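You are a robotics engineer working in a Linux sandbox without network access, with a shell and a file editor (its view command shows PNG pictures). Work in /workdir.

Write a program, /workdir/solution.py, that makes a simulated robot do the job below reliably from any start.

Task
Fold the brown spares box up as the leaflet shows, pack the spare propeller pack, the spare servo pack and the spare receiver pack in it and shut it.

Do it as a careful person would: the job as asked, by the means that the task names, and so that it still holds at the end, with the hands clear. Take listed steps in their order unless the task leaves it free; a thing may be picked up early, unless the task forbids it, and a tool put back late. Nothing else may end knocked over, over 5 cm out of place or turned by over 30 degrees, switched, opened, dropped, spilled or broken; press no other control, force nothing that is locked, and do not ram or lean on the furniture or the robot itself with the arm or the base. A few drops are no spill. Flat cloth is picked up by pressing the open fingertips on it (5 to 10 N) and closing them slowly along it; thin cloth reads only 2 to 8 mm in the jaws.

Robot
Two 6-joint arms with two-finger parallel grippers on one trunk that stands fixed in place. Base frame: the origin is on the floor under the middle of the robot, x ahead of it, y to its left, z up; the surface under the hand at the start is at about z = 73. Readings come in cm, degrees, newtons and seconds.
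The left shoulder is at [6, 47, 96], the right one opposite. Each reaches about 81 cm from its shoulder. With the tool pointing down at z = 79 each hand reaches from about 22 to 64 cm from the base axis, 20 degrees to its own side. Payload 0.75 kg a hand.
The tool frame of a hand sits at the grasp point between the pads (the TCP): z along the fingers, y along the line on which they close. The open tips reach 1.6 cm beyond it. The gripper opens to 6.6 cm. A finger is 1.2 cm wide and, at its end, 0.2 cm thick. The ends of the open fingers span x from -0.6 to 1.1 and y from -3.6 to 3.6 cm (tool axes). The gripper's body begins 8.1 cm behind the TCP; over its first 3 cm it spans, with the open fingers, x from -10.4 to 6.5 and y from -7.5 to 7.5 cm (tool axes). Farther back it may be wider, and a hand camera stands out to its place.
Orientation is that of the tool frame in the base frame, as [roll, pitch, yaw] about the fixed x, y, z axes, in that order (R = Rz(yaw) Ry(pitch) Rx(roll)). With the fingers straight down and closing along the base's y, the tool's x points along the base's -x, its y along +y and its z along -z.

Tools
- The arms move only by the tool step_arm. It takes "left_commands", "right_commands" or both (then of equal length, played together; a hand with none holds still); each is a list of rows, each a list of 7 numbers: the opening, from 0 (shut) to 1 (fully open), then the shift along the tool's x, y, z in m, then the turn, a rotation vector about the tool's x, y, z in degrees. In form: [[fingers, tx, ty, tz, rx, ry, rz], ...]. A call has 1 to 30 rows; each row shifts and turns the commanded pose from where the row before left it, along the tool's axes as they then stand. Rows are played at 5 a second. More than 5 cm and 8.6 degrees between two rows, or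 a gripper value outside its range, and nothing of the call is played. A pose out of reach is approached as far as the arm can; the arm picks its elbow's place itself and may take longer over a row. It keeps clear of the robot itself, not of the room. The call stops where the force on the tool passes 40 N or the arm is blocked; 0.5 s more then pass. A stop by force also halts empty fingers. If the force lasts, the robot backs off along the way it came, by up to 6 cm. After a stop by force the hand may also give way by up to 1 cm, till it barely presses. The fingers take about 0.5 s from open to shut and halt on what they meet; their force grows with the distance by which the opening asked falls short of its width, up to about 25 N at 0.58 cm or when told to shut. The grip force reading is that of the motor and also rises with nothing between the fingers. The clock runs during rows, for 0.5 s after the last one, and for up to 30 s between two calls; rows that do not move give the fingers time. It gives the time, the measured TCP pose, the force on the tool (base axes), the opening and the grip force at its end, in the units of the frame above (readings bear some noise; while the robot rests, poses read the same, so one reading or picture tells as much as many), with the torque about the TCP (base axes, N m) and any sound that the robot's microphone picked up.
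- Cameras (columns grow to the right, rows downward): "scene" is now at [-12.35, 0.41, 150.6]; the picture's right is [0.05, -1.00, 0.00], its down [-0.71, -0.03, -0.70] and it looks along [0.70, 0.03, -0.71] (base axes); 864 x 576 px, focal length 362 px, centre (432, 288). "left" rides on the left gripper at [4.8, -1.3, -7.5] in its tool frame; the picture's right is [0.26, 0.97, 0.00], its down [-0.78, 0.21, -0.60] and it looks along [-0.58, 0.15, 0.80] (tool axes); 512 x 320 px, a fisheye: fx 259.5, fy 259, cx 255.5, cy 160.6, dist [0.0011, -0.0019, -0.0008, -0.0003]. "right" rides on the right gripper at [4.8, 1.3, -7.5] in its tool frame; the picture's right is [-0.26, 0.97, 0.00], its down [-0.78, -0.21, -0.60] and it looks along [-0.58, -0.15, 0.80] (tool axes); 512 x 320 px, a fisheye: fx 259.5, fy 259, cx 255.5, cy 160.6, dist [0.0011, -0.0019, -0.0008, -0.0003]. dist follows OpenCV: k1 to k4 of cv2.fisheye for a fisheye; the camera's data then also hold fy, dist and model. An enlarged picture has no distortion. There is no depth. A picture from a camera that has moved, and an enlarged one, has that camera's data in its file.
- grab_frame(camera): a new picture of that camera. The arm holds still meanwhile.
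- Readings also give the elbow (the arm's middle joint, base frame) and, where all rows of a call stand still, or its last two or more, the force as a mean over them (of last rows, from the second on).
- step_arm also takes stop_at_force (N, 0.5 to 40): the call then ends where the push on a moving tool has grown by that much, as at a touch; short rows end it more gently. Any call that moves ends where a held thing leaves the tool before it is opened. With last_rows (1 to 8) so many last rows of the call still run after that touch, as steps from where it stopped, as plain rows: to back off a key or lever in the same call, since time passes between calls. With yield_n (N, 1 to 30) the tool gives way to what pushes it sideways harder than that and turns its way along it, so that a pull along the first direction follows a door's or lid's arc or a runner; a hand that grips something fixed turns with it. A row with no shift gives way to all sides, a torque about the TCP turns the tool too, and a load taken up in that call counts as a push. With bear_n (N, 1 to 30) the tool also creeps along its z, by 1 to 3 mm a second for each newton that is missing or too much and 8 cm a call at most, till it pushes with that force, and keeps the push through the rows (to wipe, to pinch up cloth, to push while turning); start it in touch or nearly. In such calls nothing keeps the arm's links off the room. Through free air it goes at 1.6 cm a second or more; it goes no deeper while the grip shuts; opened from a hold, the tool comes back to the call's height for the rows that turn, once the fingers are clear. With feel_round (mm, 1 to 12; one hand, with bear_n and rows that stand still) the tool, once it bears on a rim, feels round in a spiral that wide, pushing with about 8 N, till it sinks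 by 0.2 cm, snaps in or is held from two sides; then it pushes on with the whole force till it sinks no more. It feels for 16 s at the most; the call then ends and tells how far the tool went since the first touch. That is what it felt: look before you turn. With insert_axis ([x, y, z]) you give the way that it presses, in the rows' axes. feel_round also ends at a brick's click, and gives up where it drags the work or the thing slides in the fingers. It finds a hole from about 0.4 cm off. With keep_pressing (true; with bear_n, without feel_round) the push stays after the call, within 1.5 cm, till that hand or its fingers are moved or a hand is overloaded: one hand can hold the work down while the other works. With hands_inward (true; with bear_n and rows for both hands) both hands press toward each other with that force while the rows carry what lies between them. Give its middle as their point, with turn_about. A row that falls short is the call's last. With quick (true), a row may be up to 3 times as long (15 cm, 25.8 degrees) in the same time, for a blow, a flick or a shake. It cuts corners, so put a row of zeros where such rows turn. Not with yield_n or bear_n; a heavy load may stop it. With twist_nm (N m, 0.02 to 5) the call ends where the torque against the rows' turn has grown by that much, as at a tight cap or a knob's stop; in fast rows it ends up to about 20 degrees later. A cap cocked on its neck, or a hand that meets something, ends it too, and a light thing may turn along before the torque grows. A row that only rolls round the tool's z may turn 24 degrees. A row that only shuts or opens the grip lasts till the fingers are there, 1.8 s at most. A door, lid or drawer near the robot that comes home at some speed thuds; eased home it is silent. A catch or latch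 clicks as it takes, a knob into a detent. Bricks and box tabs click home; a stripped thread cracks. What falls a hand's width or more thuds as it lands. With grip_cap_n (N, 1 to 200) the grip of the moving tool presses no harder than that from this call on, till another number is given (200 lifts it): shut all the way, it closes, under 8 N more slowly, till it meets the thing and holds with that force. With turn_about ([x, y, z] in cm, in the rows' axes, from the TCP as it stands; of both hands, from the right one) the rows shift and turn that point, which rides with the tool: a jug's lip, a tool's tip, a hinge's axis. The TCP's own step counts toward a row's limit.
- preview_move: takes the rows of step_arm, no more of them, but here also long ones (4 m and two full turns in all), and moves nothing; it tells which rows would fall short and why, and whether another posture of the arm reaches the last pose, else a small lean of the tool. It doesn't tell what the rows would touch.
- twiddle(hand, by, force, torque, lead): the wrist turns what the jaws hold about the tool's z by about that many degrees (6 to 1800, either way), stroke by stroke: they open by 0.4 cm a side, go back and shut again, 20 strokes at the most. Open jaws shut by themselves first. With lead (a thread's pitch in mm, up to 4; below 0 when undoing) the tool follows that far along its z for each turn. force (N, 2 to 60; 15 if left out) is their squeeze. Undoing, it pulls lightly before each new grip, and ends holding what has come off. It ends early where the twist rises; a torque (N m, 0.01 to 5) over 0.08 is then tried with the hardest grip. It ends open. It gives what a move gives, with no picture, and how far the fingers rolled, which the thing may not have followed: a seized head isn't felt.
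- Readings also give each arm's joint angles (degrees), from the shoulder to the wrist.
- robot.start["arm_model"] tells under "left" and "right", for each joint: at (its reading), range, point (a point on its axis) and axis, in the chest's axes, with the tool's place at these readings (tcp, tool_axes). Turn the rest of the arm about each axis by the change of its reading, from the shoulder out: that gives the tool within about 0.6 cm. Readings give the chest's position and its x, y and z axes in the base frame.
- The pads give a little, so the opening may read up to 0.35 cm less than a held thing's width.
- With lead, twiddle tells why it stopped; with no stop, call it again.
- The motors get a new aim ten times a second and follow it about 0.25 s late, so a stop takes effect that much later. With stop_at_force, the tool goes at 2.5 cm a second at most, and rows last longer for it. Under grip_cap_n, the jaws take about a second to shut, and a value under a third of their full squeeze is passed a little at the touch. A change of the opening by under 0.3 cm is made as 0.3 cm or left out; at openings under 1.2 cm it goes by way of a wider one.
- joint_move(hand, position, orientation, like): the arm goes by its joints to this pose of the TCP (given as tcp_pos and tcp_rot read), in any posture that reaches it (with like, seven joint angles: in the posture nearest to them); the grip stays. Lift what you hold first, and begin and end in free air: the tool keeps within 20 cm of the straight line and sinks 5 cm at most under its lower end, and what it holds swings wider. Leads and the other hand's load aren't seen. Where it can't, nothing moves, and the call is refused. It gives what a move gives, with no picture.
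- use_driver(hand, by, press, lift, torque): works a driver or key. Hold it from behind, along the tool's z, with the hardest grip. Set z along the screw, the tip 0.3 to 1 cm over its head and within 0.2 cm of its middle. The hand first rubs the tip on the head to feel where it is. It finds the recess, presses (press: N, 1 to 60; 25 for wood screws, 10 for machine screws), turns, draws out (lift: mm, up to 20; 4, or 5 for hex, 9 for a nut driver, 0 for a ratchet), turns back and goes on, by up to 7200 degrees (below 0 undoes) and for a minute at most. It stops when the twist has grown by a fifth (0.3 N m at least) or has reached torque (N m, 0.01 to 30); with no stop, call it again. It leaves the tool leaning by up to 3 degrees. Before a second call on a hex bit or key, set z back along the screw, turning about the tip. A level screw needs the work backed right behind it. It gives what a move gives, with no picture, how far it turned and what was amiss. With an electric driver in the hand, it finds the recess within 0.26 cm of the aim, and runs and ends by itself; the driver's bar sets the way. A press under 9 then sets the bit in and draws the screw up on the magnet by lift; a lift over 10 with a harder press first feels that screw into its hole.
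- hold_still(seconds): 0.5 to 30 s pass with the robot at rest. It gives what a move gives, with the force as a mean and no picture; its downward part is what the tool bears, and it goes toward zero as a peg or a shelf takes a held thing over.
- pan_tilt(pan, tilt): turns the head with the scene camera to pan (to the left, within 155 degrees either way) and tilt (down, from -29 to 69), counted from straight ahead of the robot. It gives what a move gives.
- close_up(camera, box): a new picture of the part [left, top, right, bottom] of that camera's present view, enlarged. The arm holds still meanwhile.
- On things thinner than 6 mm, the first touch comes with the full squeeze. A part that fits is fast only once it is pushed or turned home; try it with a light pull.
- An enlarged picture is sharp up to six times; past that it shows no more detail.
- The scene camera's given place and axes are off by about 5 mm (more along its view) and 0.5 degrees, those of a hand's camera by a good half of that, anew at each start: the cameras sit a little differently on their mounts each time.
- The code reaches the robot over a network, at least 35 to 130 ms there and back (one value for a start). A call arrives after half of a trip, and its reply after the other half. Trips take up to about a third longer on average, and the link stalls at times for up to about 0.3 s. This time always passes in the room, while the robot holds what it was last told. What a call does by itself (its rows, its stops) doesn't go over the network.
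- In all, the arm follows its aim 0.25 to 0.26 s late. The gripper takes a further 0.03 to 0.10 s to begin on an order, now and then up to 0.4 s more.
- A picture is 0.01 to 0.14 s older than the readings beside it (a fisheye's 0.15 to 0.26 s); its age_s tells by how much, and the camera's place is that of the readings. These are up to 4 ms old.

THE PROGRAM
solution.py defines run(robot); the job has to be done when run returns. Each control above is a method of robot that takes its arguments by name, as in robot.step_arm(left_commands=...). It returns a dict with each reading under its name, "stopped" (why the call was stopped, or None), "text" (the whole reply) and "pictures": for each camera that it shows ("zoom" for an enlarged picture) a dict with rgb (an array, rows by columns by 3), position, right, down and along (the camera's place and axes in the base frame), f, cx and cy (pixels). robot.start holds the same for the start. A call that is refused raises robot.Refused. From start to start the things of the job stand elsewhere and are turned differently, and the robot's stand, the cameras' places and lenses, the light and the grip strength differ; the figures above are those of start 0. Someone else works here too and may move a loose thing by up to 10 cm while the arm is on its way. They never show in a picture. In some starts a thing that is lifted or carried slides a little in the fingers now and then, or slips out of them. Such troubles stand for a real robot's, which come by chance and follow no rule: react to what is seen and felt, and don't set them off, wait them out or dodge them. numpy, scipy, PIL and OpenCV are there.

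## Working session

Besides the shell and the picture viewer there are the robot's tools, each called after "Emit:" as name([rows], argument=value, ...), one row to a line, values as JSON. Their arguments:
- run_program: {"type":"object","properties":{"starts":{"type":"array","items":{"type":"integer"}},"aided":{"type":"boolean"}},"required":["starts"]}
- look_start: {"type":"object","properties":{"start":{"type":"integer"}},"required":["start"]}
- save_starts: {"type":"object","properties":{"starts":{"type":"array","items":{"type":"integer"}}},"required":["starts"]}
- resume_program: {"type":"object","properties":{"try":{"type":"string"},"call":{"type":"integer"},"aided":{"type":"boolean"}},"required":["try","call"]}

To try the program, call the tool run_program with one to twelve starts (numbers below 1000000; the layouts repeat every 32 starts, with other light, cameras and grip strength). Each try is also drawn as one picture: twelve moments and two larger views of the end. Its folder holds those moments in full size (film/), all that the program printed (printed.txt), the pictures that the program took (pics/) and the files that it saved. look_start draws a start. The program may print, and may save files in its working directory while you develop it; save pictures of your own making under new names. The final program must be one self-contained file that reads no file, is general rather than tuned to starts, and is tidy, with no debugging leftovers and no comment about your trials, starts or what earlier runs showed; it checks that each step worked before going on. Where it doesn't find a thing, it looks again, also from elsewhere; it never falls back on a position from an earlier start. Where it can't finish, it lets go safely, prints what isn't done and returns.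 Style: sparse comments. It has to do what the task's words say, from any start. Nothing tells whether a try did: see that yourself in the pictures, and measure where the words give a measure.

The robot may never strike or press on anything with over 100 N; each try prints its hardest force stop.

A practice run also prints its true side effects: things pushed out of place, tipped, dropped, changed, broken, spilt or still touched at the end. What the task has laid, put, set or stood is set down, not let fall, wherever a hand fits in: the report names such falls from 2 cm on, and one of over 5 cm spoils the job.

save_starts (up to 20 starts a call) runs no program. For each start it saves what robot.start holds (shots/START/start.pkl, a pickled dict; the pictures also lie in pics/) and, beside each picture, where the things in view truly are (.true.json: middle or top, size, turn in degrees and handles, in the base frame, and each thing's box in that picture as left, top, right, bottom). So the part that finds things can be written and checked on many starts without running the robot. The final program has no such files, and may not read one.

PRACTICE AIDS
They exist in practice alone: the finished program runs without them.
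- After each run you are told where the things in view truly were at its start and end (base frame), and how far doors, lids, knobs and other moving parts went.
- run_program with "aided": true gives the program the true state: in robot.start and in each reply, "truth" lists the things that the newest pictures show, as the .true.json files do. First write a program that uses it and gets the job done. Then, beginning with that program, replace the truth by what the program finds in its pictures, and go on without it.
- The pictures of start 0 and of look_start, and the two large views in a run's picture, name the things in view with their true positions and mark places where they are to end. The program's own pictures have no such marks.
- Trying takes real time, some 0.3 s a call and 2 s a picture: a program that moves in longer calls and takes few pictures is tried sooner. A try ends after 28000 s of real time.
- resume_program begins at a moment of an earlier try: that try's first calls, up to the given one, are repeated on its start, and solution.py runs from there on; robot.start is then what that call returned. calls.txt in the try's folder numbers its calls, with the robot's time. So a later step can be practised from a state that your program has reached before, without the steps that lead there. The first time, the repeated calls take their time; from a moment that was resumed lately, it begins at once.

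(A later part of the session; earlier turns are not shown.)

```bash
cd /workdir && cat src/d_see.py src/e_job.py
```

```text
def block(*spans):
    return np.stack(np.meshgrid(*spans), -1).reshape(-1, 3).astype(float)


def arm_parts(h, fingers_only=False):
    """Convex parts of an arm as it stands."""
    levels = [block((x0, x1), (0, y), [z]) for z, x0, x1, y in ((1.6, -.3, .8, .25), (-1.5, -1.4, 1.8, 1.3), (-4.6, -2.6, 3.1, 2.7), (-7.3, -2.6, 3.1, 2.7))]
    parts = [(np.vstack(levels[k:k + 2]) + [0, h.gap / 2, 0]) * [1, s, 1] for k in range(3) for s in (1, -1)]
    if not fingers_only:
        parts += [block((-4.3, 2.3), (-7.5, 7.5), (-7.3, -11)), block((-11, 1.5), (-2.5, 2.5), (-9.5, -14)),
                  block((2, 6.5), (-2.6, 2.6), (-6.4, -10)), block((-3, 3), (-3, 3), (-11, -23))]
    parts = [h.at + (part - TIP) @ h.facing.T for part in parts]
    if not fingers_only:
        forearm = rz(h.now[0]) @ ry(h.now[1] + h.now[2] - np.pi / 2)
        parts.append(h.at - h.facing[:, 2] * (HAND + TIP[2]) + block((-FORE - 3, 0), (-4, 4), (-4, 4)) @ forearm.T)
    return parts


class View:
    """A picture, its camera, and the parts of it that the arms hide."""

    def __init__(self, rig, picture, hand=None):
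        self.rgb = rgb = picture['rgb'].astype(np.float32)
        self.size, grey = np.array(rgb.shape[1::-1]), rgb.mean(2)
        self.yellow = cv2.GaussianBlur(rgb[..., :2].min(2) - rgb[..., 2], (0, 0), .8)
        self.card = self.yellow + cv2.GaussianBlur(grey, (0, 0), .8) / 4
        self.light = cv2.GaussianBlur(np.log(grey + 12), (0, 0), .8)
        self.f = np.array([picture['f'], picture.get('fy', picture['f'])])
        self.c, self.dist = np.array([picture['cx'], picture['cy']]), picture.get('dist')
        axes = Rot.from_matrix(np.c_[picture['right'], picture['down'], picture['along']]).as_matrix()
        self.read = rig.flip @ picture['position'], rig.flip @ axes
        self.hand, self.q = hand, hand and hand.now
        self.place(hand.fix if hand else rig.head)
        self.hidden = np.zeros(grey.shape, np.uint8)
        for h in rig.hands:
            for part in arm_parts(h, h is hand):
                if h is hand or ((part - self.p) @ self.R[:, 2]).max() > 0:
                    hull = cv2.convexHull(np.clip(self.project(part), -3000, 3000).astype(np.int32))
                    cv2.polylines(cv2.fillConvexPoly(self.hidden, hull, 1), [hull], True, 1, 12)

    def place(self, fix):
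        p, R = self.hand.corrected(self.q, *self.read, fix) if self.hand else self.read
        self.p, self.R = p + R @ fix[:3], R @ Rot.from_rotvec(fix[3:6], degrees=True).as_matrix()

    def project(self, X):
        v = (X - self.p) @ self.R
        if self.dist is None:
            return v[..., :2] / np.maximum(v[..., 2:], 1e-3) * self.f + self.c
        r = np.linalg.norm(v[..., :2], axis=-1, keepdims=True) + 1e-9
        t = np.arctan2(r, v[..., 2:])
        t = t * (1 + sum(k * np.minimum(t, 1.5) ** (2 * i + 2) for i, k in enumerate(self.dist)))
        return v[..., :2] / r * t * self.f + self.c

    def ground(self, uv, z):
        """Where the ray through a pixel comes down to height z."""
        m = (uv - self.c) / self.f
        r = np.linalg.norm(m) + 1e-9
        ray = self.R @ ([*m, 1] if self.dist is None else [*m / r * np.sin(r), np.cos(r)])
        return self.p + ray * (z - self.p[2]) / ray[2] if ray[2] < -.1 else None

    def sample(self, image, uv):
        flat = uv.reshape(len(uv), -1, 2).astype(np.float32)
        values = cv2.remap(image, flat[..., 0], flat[..., 1], cv2.INTER_LINEAR, borderMode=cv2.BORDER_REPLICATE)
        return values.reshape(uv.shape[:-1] + image.shape[2:])

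    def shows(self, uv):
        k = np.clip(uv, 0, self.size - 1).astype(int)
        return ((uv > 3) & (uv < self.size - 4)).all(-1) & (self.hidden[k[..., 1], k[..., 0]] == 0)


class Edges:
    """Finds the card's rim in a view, within reach (cm) of where the shape puts it.

    Against the table it shows as a step in colour, against other card as the dashed line of the cut flutes."""

    def __init__(self, shape, view, reach, panels=None):
        i = np.arange(len(RIM)) if panels is None else np.flatnonzero(np.isin(RIM_PANEL, panels))
        X = points(shape, RIM_PANEL[i], RIM[i, 0])
        i, X = (part[view.shows(view.project(X))] for part in (i, X))
        T, N, F = np.einsum('nij,nkj->kni', shape[0][RIM_PANEL[i]], RIM[i, 1:])
        ray = (X - view.p) / np.linalg.norm(X - view.p, axis=1)[:, None]
        cut = -(N * ray).sum(1)
        face = np.sign(cut * (F * ray).sum(1))[:, None]
        out = np.cross(T, ray)
        out *= np.sign((out * (N + face * F)).sum(1))[:, None] / np.linalg.norm(out, axis=1)[:, None]
        depth = cast(shape, view.p, np.vstack([X + face * F * CARD / 2 + out * d for d in (.03, .2, .45)])).reshape(3, -1)
        dashed = np.isfinite(depth[1])
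        local = RIM[i, 0] + face * ~dashed[:, None] * UP * CARD / 2
        X = points(shape, RIM_PANEL[i], local)
        uv = view.project(X)
        t = (view.project(X + .1 * T) - uv) * 10
        n = t[:, ::-1] * [1, -1] / np.linalg.norm(t, axis=1)[:, None]
        scale = ((view.project(X + .1 * out) - uv) * n).sum(1) * 10
        n, scale = n * np.sign(scale)[:, None], np.abs(scale)
        keep = (depth[:2] > .25).all(0) & np.where(dashed, cut * CARD * scale > 2, np.isinf(depth[2]))
        i, local, uv, t, n, scale, dashed = (part[keep] for part in (i, local, uv, t, n, scale, dashed))
        step = n * np.maximum(reach * scale / 8, .5)[:, None]
        offset, found = self.search(view, uv, step, t, dashed) if len(i) else (np.zeros(0), np.zeros(0, bool))
        goal = uv + step * offset[:, None]
        self.view, self.seen = view, found & view.shows(goal)
        self.panel, self.local, self.goal, self.normal = (part[self.seen] for part in (RIM_PANEL[i], local, goal, n / scale[:, None]))

    @staticmethod
    def search(view, uv, step, t, dashed):
        k = np.arange(-11, 12)
        patch = uv[:, None, None] + step[:, None, None] * k[:, None, None] + t[:, None, None] * np.linspace(-.4, .4, 9)[:, None]
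        card, rough = view.sample(view.card, patch).max(2), view.sample(view.light, patch).std(2)
        drop = (card[:, :-4] + card[:, 1:-3] - card[:, 3:-1] - card[:, 4:]) / 2
        ridge = (rough[:, 1:-3] + rough[:, 2:-2] + rough[:, 3:-1]) / 3 - rough.min(1)[:, None]
        strength, k = np.where(dashed[:, None], ridge / .12, drop / 11), k[2:-2]
        best = (strength * (1 - .4 * (k / 9) ** 2))[:, 1:-1].argmax(1) + 1
        a, b, c = (strength[np.arange(len(uv)), best + j] for j in (-1, 0, 1))
        return k[best] + np.clip((a - c) / (2 * np.minimum(a - 2 * b + c, -1e-3)), -1, 1), (b > 1) & (b > .95 * np.maximum(a, c))

    def errors(self, shape):
        return ((self.view.project(points(shape, self.panel, self.local)) - self.goal) * self.normal).sum(1)


def solve(residual, x, spread, rounds=4):
    """Gauss-Newton with a robust loss, and a prior of that spread around zero."""
    for _ in range(rounds):
        r = residual(x)
        J = np.array([residual(x + d) - r for d in np.diag(spread * 1e-3)]).T * 1e3
        w = 1 / (1 + r * r)
        x = x - np.linalg.solve(J.T @ (J * w[:, None]) + np.eye(len(x)), J.T @ (w * r) + x / spread) * spread
    return x


CELL = .5
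GRID = np.stack([*np.meshgrid(np.arange(10, 85, CELL), np.arange(-65, 65, CELL), indexing='ij')], -1)


def from_above(view, image):
    uv = view.project(np.dstack([GRID, np.full(GRID.shape[:2], TABLE)]))
    return view.sample(image, uv), view.shows(uv)


def fill(canvas, xy, origin):
    return cv2.fillPoly(canvas, [np.round((xy[:, :2] - origin)[:, ::-1] / CELL * 8).astype(np.int32)], 1, shift=3)


def span(name, low, high):
    return [{name: angle} for angle in np.arange(low, high + .1, 1. if name in ('back', 'lid') else 3.)]


class Box:
    def __init__(self):
        self.pose, self.angles = np.array([42., 0, 180]), dict.fromkeys(NAMES[1:], 0.)
        self.locked, self.found = set(), []

    def frame(self):
        R, c = rz(np.radians(self.pose[2])), np.array([*self.pose[:2], TABLE])
        return (lambda x, y, z=0: c + R @ [x, y, z]), R[:, 0], R[:, 1]

    def shape(self):
        return shape_of(self.pose, self.angles)

    def sweep(self, view, options=({},), turn=180):
        """Tries the silhouette all over the table, turned by up to so much and with each set of crease angles."""
        yellow, shown = from_above(view, view.yellow)
        desk = (abs(GRID - [44, 0]) < [20, 38]).all(2)
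        votes = np.where(shown, np.where(yellow > np.percentile(yellow[desk], 20) + 22, 1, -.6), -.2).astype(np.float32)
        best, centre, angles = -np.inf, self.pose[:2], self.angles
        for yaw, option in itertools.product(self.pose[2] + np.arange(-turn, turn, 3), options):
            stamp = np.zeros((181, 181), np.float32)
            for X in corners(shape_of([*centre, yaw], {**angles, **option})):
                fill(stamp, view.p + (X - view.p) * (view.p[2] - TABLE) / (view.p[2] - X[:, 2:]), centre - 90 * CELL)
            _, score, _, (col, row) = cv2.minMaxLoc(cv2.filter2D(votes, -1, stamp, borderType=cv2.BORDER_CONSTANT), desk.astype(np.uint8))
            if score > best:
                best, self.pose, self.angles = score, np.array([*GRID[row, col], yaw]), {**angles, **option}

    def scan(self, views, options):
        """Of these sets of crease angles, takes the one that the views bear out best."""
        moved = set(options[0])
        for name in NAMES:
            moved |= {name} if PANELS[name][0] in moved else set()
        moved = [NAMES.index(name) for name in moved]

        def score(option):
            shape = shape_of(self.pose, {**self.angles, **option})
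            found = [Edges(shape, view, .3, moved) for view in views]
            change = max(abs(angle - self.angles[name]) for name, angle in option.items())
            return sum(np.exp(-(e.errors(shape) / .25) ** 2).sum() - .3 * len(e.seen) for e in found) - change / 30
        self.angles.update(max(options, key=score))

    def fit(self, views, reaches=(.6, .4, .25), creases=True):
        """Fits the pose and the bent creases, and tells what share of the rim lies where it should."""
        free = [name for name, angle in self.angles.items() if angle and creases and name not in self.locked]
        pose, angles = self.pose, np.array([self.angles[name] for name in free])
        x, spread = np.zeros(3 + len(free)), np.array([1, 1, 3] + [3.] * len(free))

        def shape(x):
            return shape_of(pose + x[:3], {**self.angles, **dict(zip(free, angles + x[3:]))})

        def residual(x):
            trial = shape(x)
            return np.concatenate([e.errors(trial) for e in found]) / (reach / 3)
        for reach in reaches:
            found = [Edges(shape(x), view, reach) for view in views]
            x = solve(residual, x, spread, 3)
        self.pose = pose + x[:3]
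        self.angles.update(zip(free, angles + x[3:]))
        self.found = found
        return (np.abs(residual(x)) < 2).sum() / max(40, sum(len(e.seen) for e in found))


def register(shape, view):
    """The rim in a hand's picture whose camera may be several degrees off, or None."""
    x = view.hand.fix[:6]

    def residual(x):
        view.place(np.r_[x, view.hand.fix[6:]])
        return edges.errors(shape) / (reach / 4)
    for reach in (3, 2.5, 1.5, .8, .4, .25, .25):
        view.place(np.r_[x, view.hand.fix[6:]])
        edges = Edges(shape, view, reach)
        x = solve(residual, x, np.array([1.5, 1.5, 1.5, 4, 4, 4]), 3)
    good = (np.abs(residual(x)) < 2).sum()
    return edges if good > max(50, .65 * len(edges.seen)) else None


def adjust(rig, box, found):
    """Fits the joint offsets, the cameras' mounts and the blank's pose to the rim as all the pictures show it."""
    pose, (A, B) = box.pose, rig.hands

    def residual(x):
        shape, fixes = shape_of(pose + x[:3], {}), {None: x[3:9], A: x[9:24], B: x[24:]}
        for e in found:
            e.view.place(fixes[e.view.hand])
        return np.concatenate([e.errors(shape) for e in found]) / width
    x = np.r_[0, 0, 0, rig.head, A.fix, B.fix]
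    spread = np.r_[1, 1, 2, .6, .6, 1.5, [.6] * 3, ([.25] * 6 + [1.5] * 3 + [4] * 3 + [.25] * 3) * 2]
    for width in (.6, .2):
        x = solve(residual, x, spread)
    box.pose, rig.head, A.fix, B.fix = pose + x[:3], x[3:9], x[9:24], x[24:]
    return np.median(np.abs(residual(x))) * width


RED, GREEN, BLUE = range(3)
WAYS = np.array(sincos(np.arange(0, 360, 15)))


class Pack:
    def __init__(self, name, size, channel, box, limits=(-62, 62)):
        self.name, self.size, self.channel, self.box, self.limits, self.pose = name, np.array(size), channel, box, limits, None

    def axes(self, pose=None):
        x, y, yaw = self.pose if pose is None else pose
        return np.array([x, y, TABLE]), rz(np.radians(yaw))

    def corners(self, pose=None):
        c, R = self.axes(pose)
        return c + (block((-.5, .5), (-.5, .5), (0, 1)) * self.size) @ R.T

    def colour(self, view):
        r, g, b = cv2.GaussianBlur(view.rgb, (0, 0), .6).transpose(2, 0, 1)
        return (.7 * r - np.maximum(g, b), .85 * g - np.maximum(r, b), .75 * b - np.maximum(r, .75 * g))[self.channel]

    def offset_in(self, view):
        """How far along the tool's x its middle lies from the fingers that hold it, going by its far end."""
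        h, top = view.hand, block(np.arange(-self.size[0] - 1, 2, .1), (-1.2, -.6, 0, .6, 1.2), [.6 - self.size[2]])
        colour = view.sample(self.colour(view), view.project(h.at + top @ h.facing.T))
        seen = colour > max(12, np.percentile(colour, 95) / 2)
        return top[seen, 0].min() + self.size[0] / 2 if seen.any() else 0

    def cut_off(self, view, pixels):
        """Which of these pixels of its outline border on card, an arm or the picture's edge, behind which it may go on."""
        near = (pixels[:, None] + 4 * WAYS.T[::3]).reshape(-1, 2)
        spots = [view.ground(uv, TABLE + CARD + self.size[2]) for uv in near]
        behind = cast(self.box.shape(), view.p, np.array([TABLE * UP if spot is None else spot for spot in spots])) < -.2
        return (behind | ~view.shows(near)).reshape(len(pixels), -1).any(1)

    def find(self, view):
        """Fits the pack, or only its top as it shows over a wall, to each patch of its colour."""
        mask = (self.colour(view) > 12) & (view.hidden == 0)
        _, labels, stats, middles = cv2.connectedComponentsWithStats(cv2.dilate(mask.astype(np.uint8), np.ones((5, 5))))
        best = .25, None
        for k, part in itertools.product(np.argsort(-stats[1:, 4])[:8] + 1, (slice(None), slice(1, None, 2))):
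            centre = view.ground(middles[k], TABLE + .75 * self.size[2])
            if centre is None or not (15 < centre[0] < 80 and self.limits[0] < centre[1] < self.limits[1]):
                continue
            scale = view.f[0] / np.linalg.norm(centre - view.p)
            pixels = np.argwhere(mask & (labels == k))[:, ::-1]
            if not .3 < len(pixels) / scale ** 2 / np.sort(self.size)[1:].prod() < 2:
                continue
            support = (pixels @ WAYS).max(0)
            cut = self.cut_off(view, pixels[(pixels @ WAYS).argmax(0)])
            cut &= cut.sum() < 16

            def misfit(x, yaw):
                gaps = ((view.project(self.corners(x + [*centre[:2], yaw])[part]) @ WAYS).max(0) - support) / scale
                gaps -= np.clip(gaps[~cut].mean(), -.25, .15)
                return np.where(cut & (gaps > 0), gaps / 50, gaps)
            for yaw in sorted(range(0, 180, 15), key=lambda yaw: np.abs(misfit(NONE, yaw)).sum())[:3]:
                x = solve(lambda x: misfit(x, yaw) / .3, NONE, np.array([3, 3, 30.]), 6)
                best = min(best, (np.abs(misfit(x, yaw)).sum() / (~cut).sum(), x + [*centre[:2], yaw]), key=lambda fit: fit[0])
        if best[1] is not None:
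            self.pose = best[1]
        return best[1] is not None


class Table:
    """Where the top ends and where the leaflet stands."""

    def __init__(self, view, spots):
        rgb, shown = from_above(view, view.rgb)
        card = from_above(view, view.yellow)[0] > 22
        light, plain = np.log(rgb + 12), shown & (cv2.dilate(card.astype(np.uint8), np.ones((7, 7))) == 0)
        x, y = GRID[:, 0, 0], GRID[0, :, 1]

        def first_step(light, plain, places, known):
            steps = np.ma.array(light[3:] - light[:-3], mask=~(plain[3:] & plain[:-3])[..., None].repeat(3, 2))
            edge = np.linalg.norm(np.ma.median(steps, 1).filled(0), axis=1)
            beyond = (places[1:-2] > known) & (places[1:-2] < known + 25) & (edge > .04)
            return places[1:-2][beyond & (edge > .4 * edge[beyond].max())].min() if beyond.any() else known + 2
        rows = (x > 30) & (x < 60)
        self.left, self.right = (s * first_step(light[rows].swapaxes(0, 1), plain[rows].T, s * y, (s * spots[:, 1]).max() + 1) for s in (1, -1))
        across = (y < self.left) & (y > self.right)
        self.near = -first_step(light[:, across], plain[:, across], -x, 1 - spots[:, 0].min())
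        self.top = (x > self.near)[:, None] & across
        grey = rgb.mean(2)
        white = (grey > .6 * np.median(grey[card]) + .4 * np.median(grey[rows][:, across])) & ~card & shown & self.top & (x > 52)[:, None]
        _, labels, stats, _ = cv2.connectedComponentsWithStats(cv2.morphologyEx(white.astype(np.uint8), cv2.MORPH_OPEN, np.ones((3, 3))))
        self.leaflet = np.isin(labels, 1 + np.flatnonzero(stats[1:, 4] > 120))


LOOKS = ((0, 90, -110), (28, 50, -55), (50, 95, 0), (22, 115, 55), (42, 90, 120), (5, 90, 10), (45, 78, 60), (35, 100, -70), (15, 10, 120))
REACH = 55.5
BODY = np.vstack([block(np.linspace(-4, 2, 3), np.linspace(-7.5, 7.5, 7), (-7.3, -11)), block(np.linspace(-11, 6.5, 8), (-2.5, 2.5), (-7, -14)),
                  block((-2, 2), (-5.5, 5.5), (-2, -5))]) - TIP


def within_reach(h, tip, R, reach=REACH):
    """The same fingertip place, with the tool leaning toward the shoulder as far as that takes."""
    axis = np.cross(tip - h.chain.s, UP)
    for lean in range(0, 60, 2):
        S = spin(axis, lean) @ R
        if np.linalg.norm(tip - S[:, 2] * (HAND + TIP[2]) - h.chain.s) < reach:
            break
    return dict(tip=tip, R=S)


def apart(pose, other):
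    return np.linalg.norm(pose[:2] - other[:2]) + 20 * abs(wrap(np.radians(pose[2] - other[2])))


class Job:
    def __init__(self, robot):
        self.rig, self.box, self.table = Rig(robot, robot.start), Box(), None
        self.packs = [Pack(*facts, self.box) for facts in (('propeller', (13.5, 4, 1.8), GREEN), ('servo', (6, 4.5, 2), RED), ('receiver', (7, 4.5, 2), BLUE))]
        self.scene = self.holding = self.laden = self.long_end = None
        self.pans = itertools.cycle((0, 10, -10))

    def fly(self, h, tip, R, finger=0, **_):
        """Goes by the joints; a swing far out to the side is drawn in, clear of the furniture beside the table."""
        if h.tip[0] > 40 and max(h.tip[1] * h.side, tip[1] * h.side) > 27:
            self.rig.jump(h, **within_reach(h, np.array([33, h.tip[1], TABLE + 24]), h.R))
        self.rig.jump(h, tip - R[:, 1] * finger * JAW, R)

    def rest(self, *hands):
        for h in hands or self.rig.hands:
            tip = np.array([23, 40. * h.side, 102])
            if np.linalg.norm(h.tip - tip) > 1:
                self.fly(h, tip, tool(-UP, [0, 1, 0]))

    def inboard(self, tip, R):
        """The fingertip place, shifted till the hand is over the table: furniture stands close beside its far part."""
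        X, table = tip + BODY @ R.T, self.table
        y = X[X[:, 0] > table.near + 22.5, 1]
        return tip + [0, max(0, table.right + .5 - y.min(initial=0)) - max(0, y.max(initial=0) - table.left + .5), 0]

    def travel(self, h, tip, R):
        """Comes down to a hovering pose from above everything."""
        tip = self.inboard(tip, R)
        self.fly(h, **within_reach(h, np.array([min(tip[0], 32), tip[1], TABLE + 24]), R))
        self.rig.go(h, [dict(within_reach(h, place, R), speed=16) for place in (tip * [1, 1, 0] + (TABLE + 22) * UP, tip)])

    def feel(self, h, waypoint, **options):
        """A move that may end at a touch."""
        try:
            self.rig.go(h, [waypoint], **options)
        except Stuck:
            self.rig.sync()

    def withdraw(self):
        """Sets down what is carried, lets go, and backs both hands off."""
        rig = self.rig
        rig.sync()
        if self.laden:
            self.feel(self.laden, dict(tip=np.r_[self.laden.tip[:2], TABLE + .6]), stop_at_force=8)
        self.holding = self.laden = None
        rig.move(*[[dict(grip=min(1, h.gap / OPEN + .3)), dict(rows=4)] for h in rig.hands])
        for h in rig.hands:
            for way in (-5 * h.R[:, 2], 7 * UP):
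                if h.tip[2] < TABLE + 24:
                    self.feel(h, dict(within_reach(h, h.tip + way, h.R), speed=6))
        self.rest()

    def zoom(self, X):
        picture = self.scene
        v = (X @ self.rig.flip - picture['position']) @ np.c_[picture['right'], picture['down'], picture['along']]
        uv = v[:, :2] / v[:, 2:] * picture['f'] + [picture['cx'], picture['cy']]
        half = max(50, (np.ptp(uv, axis=0) / [3, 2]).max() + 8) * np.array([1.5, 1])
        middle = np.clip((uv.min(0) + uv.max(0)) / 2, half, picture['rgb'].shape[1::-1] - half)
        frame = np.clip(np.r_[middle - half, middle + half], 0, picture['rgb'].shape[1::-1] * 2).astype(int).tolist()
        return View(self.rig, self.rig.call('close_up', camera='scene', box=frame)['pictures']['zoom'])

    def overview(self):
        return self.zoom(block((22, 72), (-54, 54), [TABLE]))

    def view_from(self, h):
        return View(self.rig, self.rig.call('grab_frame', camera=h.name)['pictures'][h.name], h)

    def look(self, *hands, scans=()):
        """Updates the box's pose and creases; each scan lists the angles that some creases may have."""
        box = self.box
        pose, angles = box.pose, dict(box.angles)
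        for attempt in range(3):
            if attempt == 2:
                self.withdraw()
            if attempt:
                box.sweep(self.overview(), scans[0][::len(scans[0]) // 9 + 1] if scans else [{}], 42)
            X = np.vstack([X for option in [{}] + [scan[k] for scan in scans for k in (0, len(scan) // 2, -1)]
                           for X in corners(shape_of(box.pose, {**box.angles, **option}))])
            views = [self.zoom(X)] + [self.view_from(h) for h in hands if attempt < 2]
            box.fit(views, (2, 1, .5), False)
            for enough in (.68, .5):
                for scan in scans:
                    box.scan(views, scan)
                if box.fit(views) > enough:
                    if attempt == 2:
                        raise Stuck('the box was lost from sight')
                    return
            box.pose, box.angles = pose, dict(angles)
        raise Stuck('the box is not to be seen')

    def approach(self, *stations, scans=()):
        """Sends hands to their stations, and looks from there."""
        pose = self.box.pose
        for h, station in stations:
            self.fly(h, **station)
        self.look(*(h for h, _ in stations), scans=scans)
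        if apart(pose, self.box.pose) > 2.5:
            raise Stuck('the box has moved')
        return self.box.frame()

    def survey(self):
        """Finds the blank. One that lies the other way round is worked as in a mirror."""
        rig = self.rig = Rig(self.rig.robot, self.rig.last)
        box = self.box
        rig.call('pan_tilt', pan=next(self.pans), tilt=55)
        self.rest()
        self.scene = rig.call('grab_frame', camera='scene')['pictures']['scene']
        box.sweep(self.overview())
        if np.cos(np.radians(box.pose[2])) > 0:
            self.rig = Rig(rig.robot, rig.last, mirrored=True)
            box.pose = box.pose * [1, -1, -1] + [0, 0, 180]
        box.pose[2] %= 360
        view = self.zoom(np.vstack(corners(box.shape())))
        for reach in (2, 1, .5):
            adjust(self.rig, box, [Edges(box.shape(), view, reach)])

    def map_table(self):
        self.table = Table(self.overview(), np.array([self.box.pose] + [pack.pose for pack in self.packs]))
        for pack in self.packs:
            pack.limits = self.table.right - 2, self.table.left + 2

    def calibrate(self):
        """Looks at the flat blank from many sides, to learn where the hands and the cameras truly are."""
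        rig, box = self.rig, self.box
        self.look()
        found = list(box.found)
        for h in rig.hands:
            rig.go(h, [dict(grip=1)])
            aim = box.frame()[0](0, 4 - 10 * h.side)
            aim[:2] = np.clip(aim[:2], (37, -14), (40, 14)) * [1, 0] + [0, h.side * np.clip(aim[1] * h.side, 5, 16)]
            for lean, heading, roll in LOOKS:
                R = tool(tan(lean) * rz(-np.radians(heading) * h.side)[:, 0] - UP, [0, 1, 0])
                R = R @ rz(np.radians(roll) * h.side - h.joints(aim - 16 * R[:, 2], R)[5])
                rig.jump(h, **within_reach(h, aim + R @ [3, 0, -16], R))
                rig.call('hold_still', seconds=.5)
                edges = register(box.shape(), self.view_from(h))
                if edges:
                    found.append(edges)
                    if sum(e.view.hand is h for e in found) in (1, 3):
                        adjust(rig, box, found)
            self.rest(h)
        error = adjust(rig, box, found)
        rig.sync()
        pose = box.pose
        self.look()
        if error > .06 or apart(pose, box.pose) > .4 or any(sum(e.view.hand is h for e in found) < 5 for h in rig.hands):
            raise Stuck('the pictures do not agree')
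```

```bash
cd /workdir && cat src/f_fold.py
```

```text
PIN = 21
ROLLED = [dict(front=48., top=angle, inner=angle + 3) for angle in np.arange(10., 70, 5)] + [dict(front=90., top=78., inner=101.)]
FAR_SIDE, BACK_PLACE, WING_PLACE, LID_PLACE = np.array([(37, 2.5, 180), (36.5, 2, 180), (38, 3, 180), (37, 3.5, 172)])


def side_place(job, s):
    table = job.table
    return np.array([max(43.5, table.near + 15.4), np.clip((table.left + table.right) / 2 + 9, 3, 6), 180]) if s > 0 else FAR_SIDE


def drag(job, goal, slack=1.5):
    """Slides the blank under two fingertips."""
    rig, box = job.rig, job.box
    A, B = rig.hands
    spots = {A: (0, -4), B: (0, 20)}

    def spot(h, pose):
        return np.array([*pose[:2], TABLE]) + rz(np.radians(pose[2])) @ [*spots[h], 0]

    def stance(h, pose, z):
        """A finger that pushes away from its shoulder trails, or it would jam."""
        G, outward = rz(np.radians(pose[2])), unit((spot(h, box.pose) - h.chain.s) * [1, 1, 0])
        trail = outward * np.clip((spot(h, goal) - spot(h, box.pose)) @ outward / 8, 0, .25)
        return within_reach(h, spot(h, pose) + z * UP, tool(G[:, 1] * h.side * tan(20) - trail - UP, -h.side * G[:, 0]))
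    for more in (0, 0, .7, 1.5):
        if apart(box.pose, goal) < slack + more:
            return
        job.approach(*((h, stance(h, box.pose, 11)) for h in (B, A)))
        ways = {h: spot(h, goal) - spot(h, box.pose) for h in (A, B)}
        rig.move(*[[dict(stance(h, box.pose, 1.5), grip=0), dict(stance(h, box.pose, .3), speed=3), dict(force=-4 * UP, rows=3), dict(rows=1)] for h in (A, B)])
        longest, paths = max(map(np.linalg.norm, ways.values())), []
        for h, way in ways.items():
            down, z = 5 + 6 * (np.linalg.norm(way) / longest) ** 2, h.at[2] - TABLE
            paths.append([dict(stance(h, box.pose, z), force=-down * UP, rows=3)] +
                         [dict(stance(h, box.pose + (goal - box.pose) * share, z), force=down * (min(.55, .2 * k + .2) * way / max(1, np.linalg.norm(way)) - UP))
                          for k, share in enumerate(np.linspace(0, 1, int(longest) + 4)[1:])] + [dict(rows=2)])
        rig.move(*paths)
        note(job, 'drag', (A.at - A.tip) * 10, A.felt, (B.at - B.tip) * 10, B.felt)
        rig.move(*[[dict(force=NONE), within_reach(h, h.tip + 4 * UP, h.R), dict(within_reach(h, h.tip + 11 * UP, h.R), grip=1)] for h in (A, B)])
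        box.pose = goal
        job.look()
    if apart(box.pose, goal) > slack + 2:
        raise Stuck('the blank does not slide')


def pin_station(box, y, x=0):
    P, ex, ey = box.frame()
    return dict(tip=P(x, y, 10), R=tool(-ey * .9 - UP, ex))


def pin(job, y, force, x=0):
    """Hand B holds the blank down with its fingertips."""
    P, B = job.box.frame()[0], job.rig.B
    job.rig.go(B, [dict(tip=P(x, y, 1.7), grip=1), dict(tip=P(x, y, .4), speed=3), dict(force=-5 * UP), dict(rows=1)])
    job.rig.go(B, [dict(tip=B.at, force=-force * UP)])


def unpin(job):
    return [dict(force=NONE), dict(tip=job.rig.B.tip + 7 * UP + 2 * job.box.frame()[2]), dict(tip=job.rig.B.tip + 11 * UP + 5 * job.box.frame()[2], grip=1)]


class Side:
    """The outer finger of hand A at one of the two sides; x counts outward."""
    WIDTH, PUSH = 4.75, 16

    def __init__(self, job, s):
        self.job, self.rig, self.s, self.floor = job, job.rig, s, 0

    def at(self, x, z, y=-4.5, **more):
        (P, ex, ey), s = self.job.box.frame(), self.s
        R = tool(-s * ex * tan(12) + ey * tan(12 if s > 0 else 20) - UP, ex - s * ey * tan(15))
        return dict(tip=P(s * x, y, z), R=R, finger=s, **more)

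    def push(self, inward, up):
        return -inward * self.s * self.job.box.frame()[1] + up * UP

    def where(self):
        P, ex, _ = self.job.box.frame()
        p = self.rig.A.finger(self.s) - P(0, 0)
        return self.s * p @ ex, p[2]

    def bear(self):
        """Keeps up the pin's push, which changes as its arm is drawn aside."""
        B = self.rig.B
        return [dict(force=B.force - np.clip(.7 * (25 - B.felt[2]), -3, 3) * UP)]

    def touch_down(self, y):
        """Returns the waypoint that slides the fingertip on to the edge: slantwise, where a move away from the shoulder would jam it."""
        skew = .35 * (1 + self.s)
        self.rig.move([dict(grip=1), self.at(14.4, 1.5, y + skew), self.at(14.4, .1, y + skew, speed=3), dict(force=-6 * UP), dict(rows=2)])
        self.floor = self.where()[1]
        return self.at(13.2, self.floor, y, force=self.push(3 + skew, skew - 6) - 4 * skew * self.job.box.frame()[2], speed=3)

    def lift(self):
        """Breaks the crease: pushed square against the cut edge, the pad lifts it by friction. Tells how far it rose."""
        rig, at, push, A = self.rig, functools.partial(self.at, y=-3.7), self.push, self.rig.A
        ey = self.job.box.frame()[2]
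        level = wanted = push(self.PUSH, 0) + 1.5 * ey
        rig.move([self.touch_down(-3.7), dict(force=level - 6 * UP, rows=4), dict(rows=1)],
                 [dict(rows=3), dict(force=push(-.65 * self.PUSH, -PIN - 3 + 3 * self.s), rows=4)])
        rig.move([dict(tip=A.at, force=level - 2 * UP, rows=3), dict(rows=1)], self.bear())
        edge, start, angle, extra = self.where()[0], A.at, 0, 2 + self.s
        note(self.job, 'edge', self.floor, self.where(), A.pressure(self.s), rig.B.felt)
        log = []
        for _ in range(12):
            aim = angle + 4
            sn, cs = sincos(aim)
            up = (min(7, aim / 2) - self.PUSH * sn) / cs + extra
            rig.move([dict(tip=start + push(self.WIDTH * (1 - cs), self.WIDTH * sn), force=level + up * UP, rows=3), dict(rows=1)], self.bear())
            x, z = self.where()
            risen = np.degrees(np.arcsin(np.clip((z - self.floor) / self.WIDTH, 0, 1)))
            log.append(f'{risen:.0f}:' + fmt([A.pressure(self.s) @ push(1, 0), A.pressure(self.s) @ ey, A.pressure(self.s)[2], rig.B.pressure()[2]]).replace(' ', ','))
            if edge - x > self.WIDTH * (1 - sincos(risen)[1]) + 1.8:
                break
            angle = risen
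            if angle > 18:
                break
            level = level + .6 * (wanted - A.pressure(self.s)) * [1, 1, 0]
            extra += np.clip(.25 * (aim - angle), -1, .8)
        note(self.job, 'lift', *log, edge - x, extra, (rig.B.at - rig.B.tip) * 10, peek=A)
        rig.move([dict(force=NONE), at(14.4, 2.6, speed=5), at(14.4, 10)], [dict(force=-PIN * UP, rows=2)])
        return angle

    def swept(self, a):
        sn, cs = sincos(a)
        z = np.interp(a, [15, 45, 75], [0, 2, 3.2]) if a < 78 else 3.3 * sn
        x = self.WIDTH * cs - (self.WIDTH * sn - z) * tan(12) if a < 78 else 3.3 * cs
        force = self.push(np.interp(a, [15, 45, 75, 135], [13, 10, 8, 7]), np.interp(a, [15, 25, 45, 75, 135], [0, 6, 2, -1, -9]))
        return self.at(8.9 + x, self.floor + z, grip=np.interp(a, [60, 90], [1, .6]), force=force + (1 + self.s) * self.job.box.frame()[2], speed=3)

    def sweep(self, start, depth):
        """Turns the side far over, as it springs back, and presses it that much deeper than it first goes."""
        rig, at, A = self.rig, self.at, self.rig.A
        ey = self.job.box.frame()[2]
        if start < 45:
            rig.move([self.touch_down(-4.5), at(13, self.floor, force=self.push(12, -4))], [dict(rows=2), dict(force=self.push(-10, -PIN) - (1 + self.s) * ey)])
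            for angles in ((15, 22, 30), (45, 60)):
                rig.move([self.swept(a) for a in angles] + [dict(rows=1)])
                note(self.job, ' ', angles[-1], self.where(), A.pressure(self.s), rig.B.pressure(), rig.B.felt)
            for _ in range(3):
                if self.where()[0] > 12:
                    rig.move([dict(force=A.force + 3 * UP), dict(rows=1)])
                    note(self.job, '  nudge', self.where(), A.pressure(self.s), rig.B.pressure(), rig.B.felt)
        else:
            rig.move([at(12, 10, grip=1), at(12, 3, speed=6)])
        for angles in ((75, 90, 105), (120, 133)):
            rig.move([self.swept(a) for a in angles] + [dict(rows=1)], [dict(force=self.push(-5, -15))])
            note(self.job, ' ', angles[-1], self.where(), A.pressure(self.s), rig.B.pressure(), rig.B.felt)
        rig.move([dict(rows=4)])
        z = self.where()[1]
        log = []
        for _ in range(15 if z > 1.5 else 0):
            rig.move([dict(force=A.force - 1.3 * UP, tip=A.tip + self.push(.04, -.05)), dict(rows=1)])
            log.append(z - self.where()[1])
            if z - self.where()[1] > depth or A.felt[2] > 28:
                break
        note(self.job, 'pressed', z, self.where(), len(log), log[-3:], A.felt, peek=A)
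        rig.move([dict(self.swept(120), force=self.push(3, 0)), dict(self.swept(100), force=NONE), at(10.5, 4, speed=4, grip=.8), at(11, 12, grip=1)],
                 [dict(force=-15 * UP)])


def fold_side(job, s):
    rig, box, side = job.rig, job.box, Side(job, s)
    name, ears = ('side', s), [('front ear', s), ('back ear', s)]
    if box.angles[name] > 84:
        return
    drag(job, side_place(job, s))
    job.approach((rig.A, side.at(14.4, 10)), (rig.B, pin_station(box, -.7, s)))
    if box.angles[name] < 12:
        pin(job, -.7, PIN, s)
        risen = side.lift()
        rig.move([], unpin(job))
        job.look(rig.A, scans=[span(name, 0, 24)])
        if risen < 16.5 and box.angles[name] < 5:
            raise Stuck('the side stays flat')
    depth = .5 + .05 * s
    for _ in range(3):
        pin(job, 1.5, PIN, -s)
        side.sweep(box.angles[name], depth)
        rig.move([], unpin(job))
        box.angles.update(dict.fromkeys(ears, -25))
        job.look(rig.A, scans=[span(name, 0, 108)] + [span(ear, -45, 15) for ear in ears])
        if not 20 < box.angles[name] < 84:
            break
        depth += .03 * (87 - box.angles[name]) * (box.angles[name] > 70)
    if box.angles[name] < 84:
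        raise Stuck('the side does not stand')


def twist_ear(job, h, name, s):
    """Grips an ear from above, turns it right back onto its side, and lets it spring out to square."""
    rig, box, ear = job.rig, job.box, (name, s)
    P, ex, ey = box.frame()
    end, reach = (-1, 4.5) if name == 'front ear' else (1, 4.2)

    def pose(a, back=0, **more):
        up = spin(-s * ey, 91) @ ex * s
        flap = spin(end * s * up, a) @ ey * end
        return dict(tip=P(8.65 * s, 8.82 * end, .15) + up * (2.7 + back) + flap * reach, R=tool(-up, np.cross(up, flap) * flip), **more)

    def stroke():
        """The angles that the wrist's roll allows, from near the ear's own on."""
        angles = np.linspace(box.angles[ear], 160, 21)
        free = np.array([abs(h.joints(w['tip'], w['R'])[5]) < 2.95 for w in map(pose, angles)])
        first = free.argmax()
        return angles[first:][np.minimum.accumulate(free[first:])] if free.any() and angles[first] < angles[0] + 20 else angles[:1]
    strokes = {}
    for flip in (1, -1):
        strokes[flip] = stroke()
    flip = max(strokes, key=lambda flip: 2 * strokes[flip][-1] - strokes[flip][0])
    P, ex, ey = job.approach((h, pose(strokes[flip][0], 8)), scans=[span(ear, -45, 120)])
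    angles = stroke()
    if len(angles) < 6:
        raise Stuck(f'the wrist cannot turn the {name}')
    rig.go(h, [pose(angles[0], 4, grip=.7), pose(angles[0], speed=6), dict(grip=0, rows=3), dict(rows=2)])
    if h.gap < .08:
        raise Stuck(f'the {name} is not in the jaws')
    rig.go(h, [pose(a) for a in angles[1:]] + [dict(rows=1)])
    note(job, 'ear', h.gap, h.felt, angles[[0, -1]], peek=h)
    rig.call('hold_still', seconds=3)
    rest = box.angles[ear] = angles[0] + (angles[-1] - angles[0]) / 2 if angles[-1] < 120 else angles[-1] - 70
    rig.go(h, [pose(a) for a in np.linspace(angles[-1], rest, 6)[1:]] + [dict(grip=.3), dict(rows=2), pose(rest, 4), pose(rest, 8, grip=1)])
    job.look(h, scans=[span(ear, -20, 130)])


def fold_ear(job, h, name, s):
    for _ in range(3):
        if job.box.angles[name, s] > 83:
            return
        twist_ear(job, h, name, s)
    if job.box.angles[name, s] < 80:
        raise Stuck(f'the {name} springs back')


def fold_front_ear(job, s):
    drag(job, FAR_SIDE)
    job.approach((job.rig.B, pin_station(job.box, 11.5)))
    pin(job, 11.5, 15)
    fold_ear(job, job.rig.A, 'front ear', s)
    job.rig.move([], unpin(job))


def lift_front(job):
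    """Bends the inner wall's end off the table, so that a finger can get under it."""
    rig, box = job.rig, job.box
    A, B = rig.hands
    P, _, ey = box.frame()
    length, push = 9.5, 13

    def at(y, z, **more):
        return dict(tip=P(0, y, z), R=tool(ey * tan(11) - UP, -ey), finger=1, **more)
    P, _, ey = job.approach((A, at(-20.2, 11)), (B, pin_station(box, 3)))
    pin(job, 3, PIN)
    rig.move([dict(grip=1), at(-20.2, 1.5), at(-20.2, .1, speed=3), dict(force=-6 * UP), dict(rows=2)])
    floor = A.finger(1)[2] - TABLE
    rig.move([at(-18.7, floor, force=4 * ey - 5 * UP, speed=3), dict(force=push * ey - 5 * UP, rows=4), dict(rows=2)],
             [dict(rows=3), dict(force=-PIN * UP - .3 * push * ey, rows=4)])
    edge = (A.finger(1) - P(0, 0)) @ ey

    def lift(a):
        sn, cs = sincos(a)
        return at(edge + length * (1 - cs), floor + length * sn, force=push * (ey * cs - UP * sn) + min(a / 15, 1) * 5.5 * (UP * cs + ey * sn), speed=4)
    rig.move([lift(a) for a in (0, 5, 10, 15, 20)] + [dict(rows=1)])
    note(job, 'front lift', floor, edge, A.finger(1)[2] - TABLE, A.felt, peek=A)
    rig.move([dict(force=NONE), at(-20.5, 5.5), at(-20.5, 11)], [dict(force=-PIN * UP)])
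    rig.move([], unpin(job))
    box.angles.update(top=10, inner=2)
    job.look(A, scans=[span('top', 0, 30)])


def raise_front(job):
    rig, box = job.rig, job.box
    A, B = rig.hands
    P, _, ey = box.frame()

    def at(y, z, lean, gap, fy=0, fz=0, speed=4):
        return dict(tip=P(0, y, z), R=tool(ey * tan(lean) - UP, -ey), finger=1, grip=gap / OPEN, force=fy * ey + fz * UP, speed=speed)

    def held(a, b, push):
        (sa, ca), (sb, cb) = sincos(a), sincos(b)
        return at(-9.15 - 4.7 * ca - 2.8 * cb + .3 * cb, 4.7 * sa + 2.8 * sb - .1, 89 - b, 0, push * sa, push * ca, 6)
    P, _, ey = job.approach((A, at(-20.3, 10, 34, OPEN)), (B, pin_station(box, 5)))
    pin(job, 5, 11)
    rig.move([dict(grip=1), at(-20.2, 1.3, 34, OPEN, speed=8), at(-20.2, 0, 34, OPEN, 0, -3, 3), dict(rows=1)])
    z = A.finger(1)[2] - TABLE + .15
    rig.move([at(y, z, 34, OPEN, speed=3) for y in (-20.2, -17.4)])
    rig.move([at(-16.8, .6, 34, 5, 4, 3), at(-16, 1.5, 34, 3.5, 4, 3), at(-15.5, 2, 34, 2, 4, 3), dict(rows=1), at(-15.5, 2.2, 34, 0, 3, 3), dict(rows=3)])
    note(job, 'scoop', z, A.gap, A.felt, peek=A)
    if not .08 < A.gap < 1.2:
        raise Stuck('the inner wall is not in the jaws')
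    for rows in (((15, 55, 5), (30, 60, 6), (45, 70, 6)), ((60, 78, 6), (72, 88, 5), (82, 100, 4))):
        rig.move([held(*row) for row in rows] + [dict(rows=2)])
    note(job, 'raised', A.gap, A.felt, peek=A)
    rig.move([dict(rows=8), at(-10.5, 6.8, 4, 2, 2), at(-12.9, 6.2, 19, 4), at(-16.7, 5.6, 29, 6, speed=6), at(-20, 11, 35, 6, speed=10)])
    rig.move([], unpin(job))
    box.angles.update(front=45, top=15, inner=3)
    job.look(A, scans=[span('front', 0, 70)])


def fold_front_wall(job):
    if job.box.angles['front'] < 35:
        drag(job, FAR_SIDE, 3)
        lift_front(job)
        raise_front(job)
    if job.box.angles['front'] < 35:
        raise Stuck('the front wall stays down')


def pinch_front(job):
    """Squeezes the doubled wall, freeing it by pushes, and lets go downward: the sliding pad draws the tabs toward their slots."""
    rig, A = job.rig, job.rig.A
    log = []
    for _ in range(9):
        if A.at[2] < TABLE + .8:
            rig.move([dict(force=NONE), dict(tip=A.tip + .5 * UP, grip=(A.gap + .4) / OPEN, force=4 * UP, rows=3), dict(rows=3), dict(grip=0, rows=2)])
            log.append('regrip')
        rig.move([dict(force=NONE), dict(rows=7)])
        doubled = .6 < A.gap < 1.1
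        log.append(fmt([A.gap, A.at[2] - TABLE]))
        rig.move([dict(force=-28 * UP), dict(rows=4)])
        log.append(fmt([A.gap, A.at[2] - TABLE]))
        if doubled and (rig.clicks >= 2 or A.at[2] > TABLE + .8):
            break
    note(job, 'pinched', *log, A.felt, rig.last[A.name + '_gripper_force'], peek=True)
    rig.move([dict(force=-15 * UP), dict(grip=.2, rows=4), dict(force=NONE, grip=.4), dict(rows=3), dict(tip=A.tip + 10 * UP)], [dict(rows=20)] + unpin(job))


def roll_front(job):
    """Rolls the inner wall over the ears. Once its creases are soft, the outer finger has to stand the front wall up first."""
    rig, box = job.rig, job.box
    A, B = rig.hands
    P, _, ey = box.frame()

    def at(y, z, lean, gap, fy=0, fz=0, speed=4, finger=-1):
        return dict(tip=P(0, y, z), R=tool(ey * tan(lean) - UP, -ey), finger=finger, grip=gap / OPEN, force=fy * ey + fz * UP, speed=speed)
    P, _, ey = job.approach((A, at(-19.2, 12.5, 40, 4)), (B, pin_station(box, 5)))
    pin(job, 5, 11)
    rig.clicks = 0
    if box.angles['top'] + box.angles['inner'] < 50:
        rig.move([at(-19.2, 12.5, 40, 4), at(-19.2, 6, 41, 4, speed=10), at(-15.7, 5.8, 41, 4, speed=8)])
        rig.move([at(*row) for row in ((-12.7, 7.05, 41, 4, 3, 1), (-10.2, 7.55, 41, 4, 3, 0), (-8.5, 7.05, 37, 4.2, 3, -2))])
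        over = (-7.5, 6, 26, 4.2, 3, -4), (-6.9, 4.7, 15, 4.3, 2, -6), (-6.35, 3.35, 4, 4.1, 2, -7)
    else:
        rig.move([at(y, z, 41, OPEN, fy, finger=1) for y, z, fy in ((-19, 9, 0), (-13, 2.2, 0), (-11.1, 2.9, 3), (-9.6, 3.4, 4))] + [dict(rows=1)])
        note(job, 'upright', A.felt, peek=True)
        over = (-6.5, 6.1, 41, 4.1, 4, -1), (-6.3, 5.3, 30, 3.8, 3, -4), (-6.1, 4.3, 15, 3.6, 2, -6), (-6, 3.25, 4, 3.6, 2, -7)
    home = (-6, 2.2, -1, 3.7, 0, -6), (-6.2, 1.3, -1, 3.3, 0, -5), (-6.8, 1.1, -1, 2.6, 0, -3), (-7.5, 1.2, -1, 1.9), (-8.2, 1.4, -1, 1.2, 0, 1), (-8.5, 1.5, -1, 0, 0, 1)
    rig.move([at(*row) for row in over + home] + [dict(rows=2)])
    pinch_front(job)
    job.look(A, scans=[ROLLED])
```

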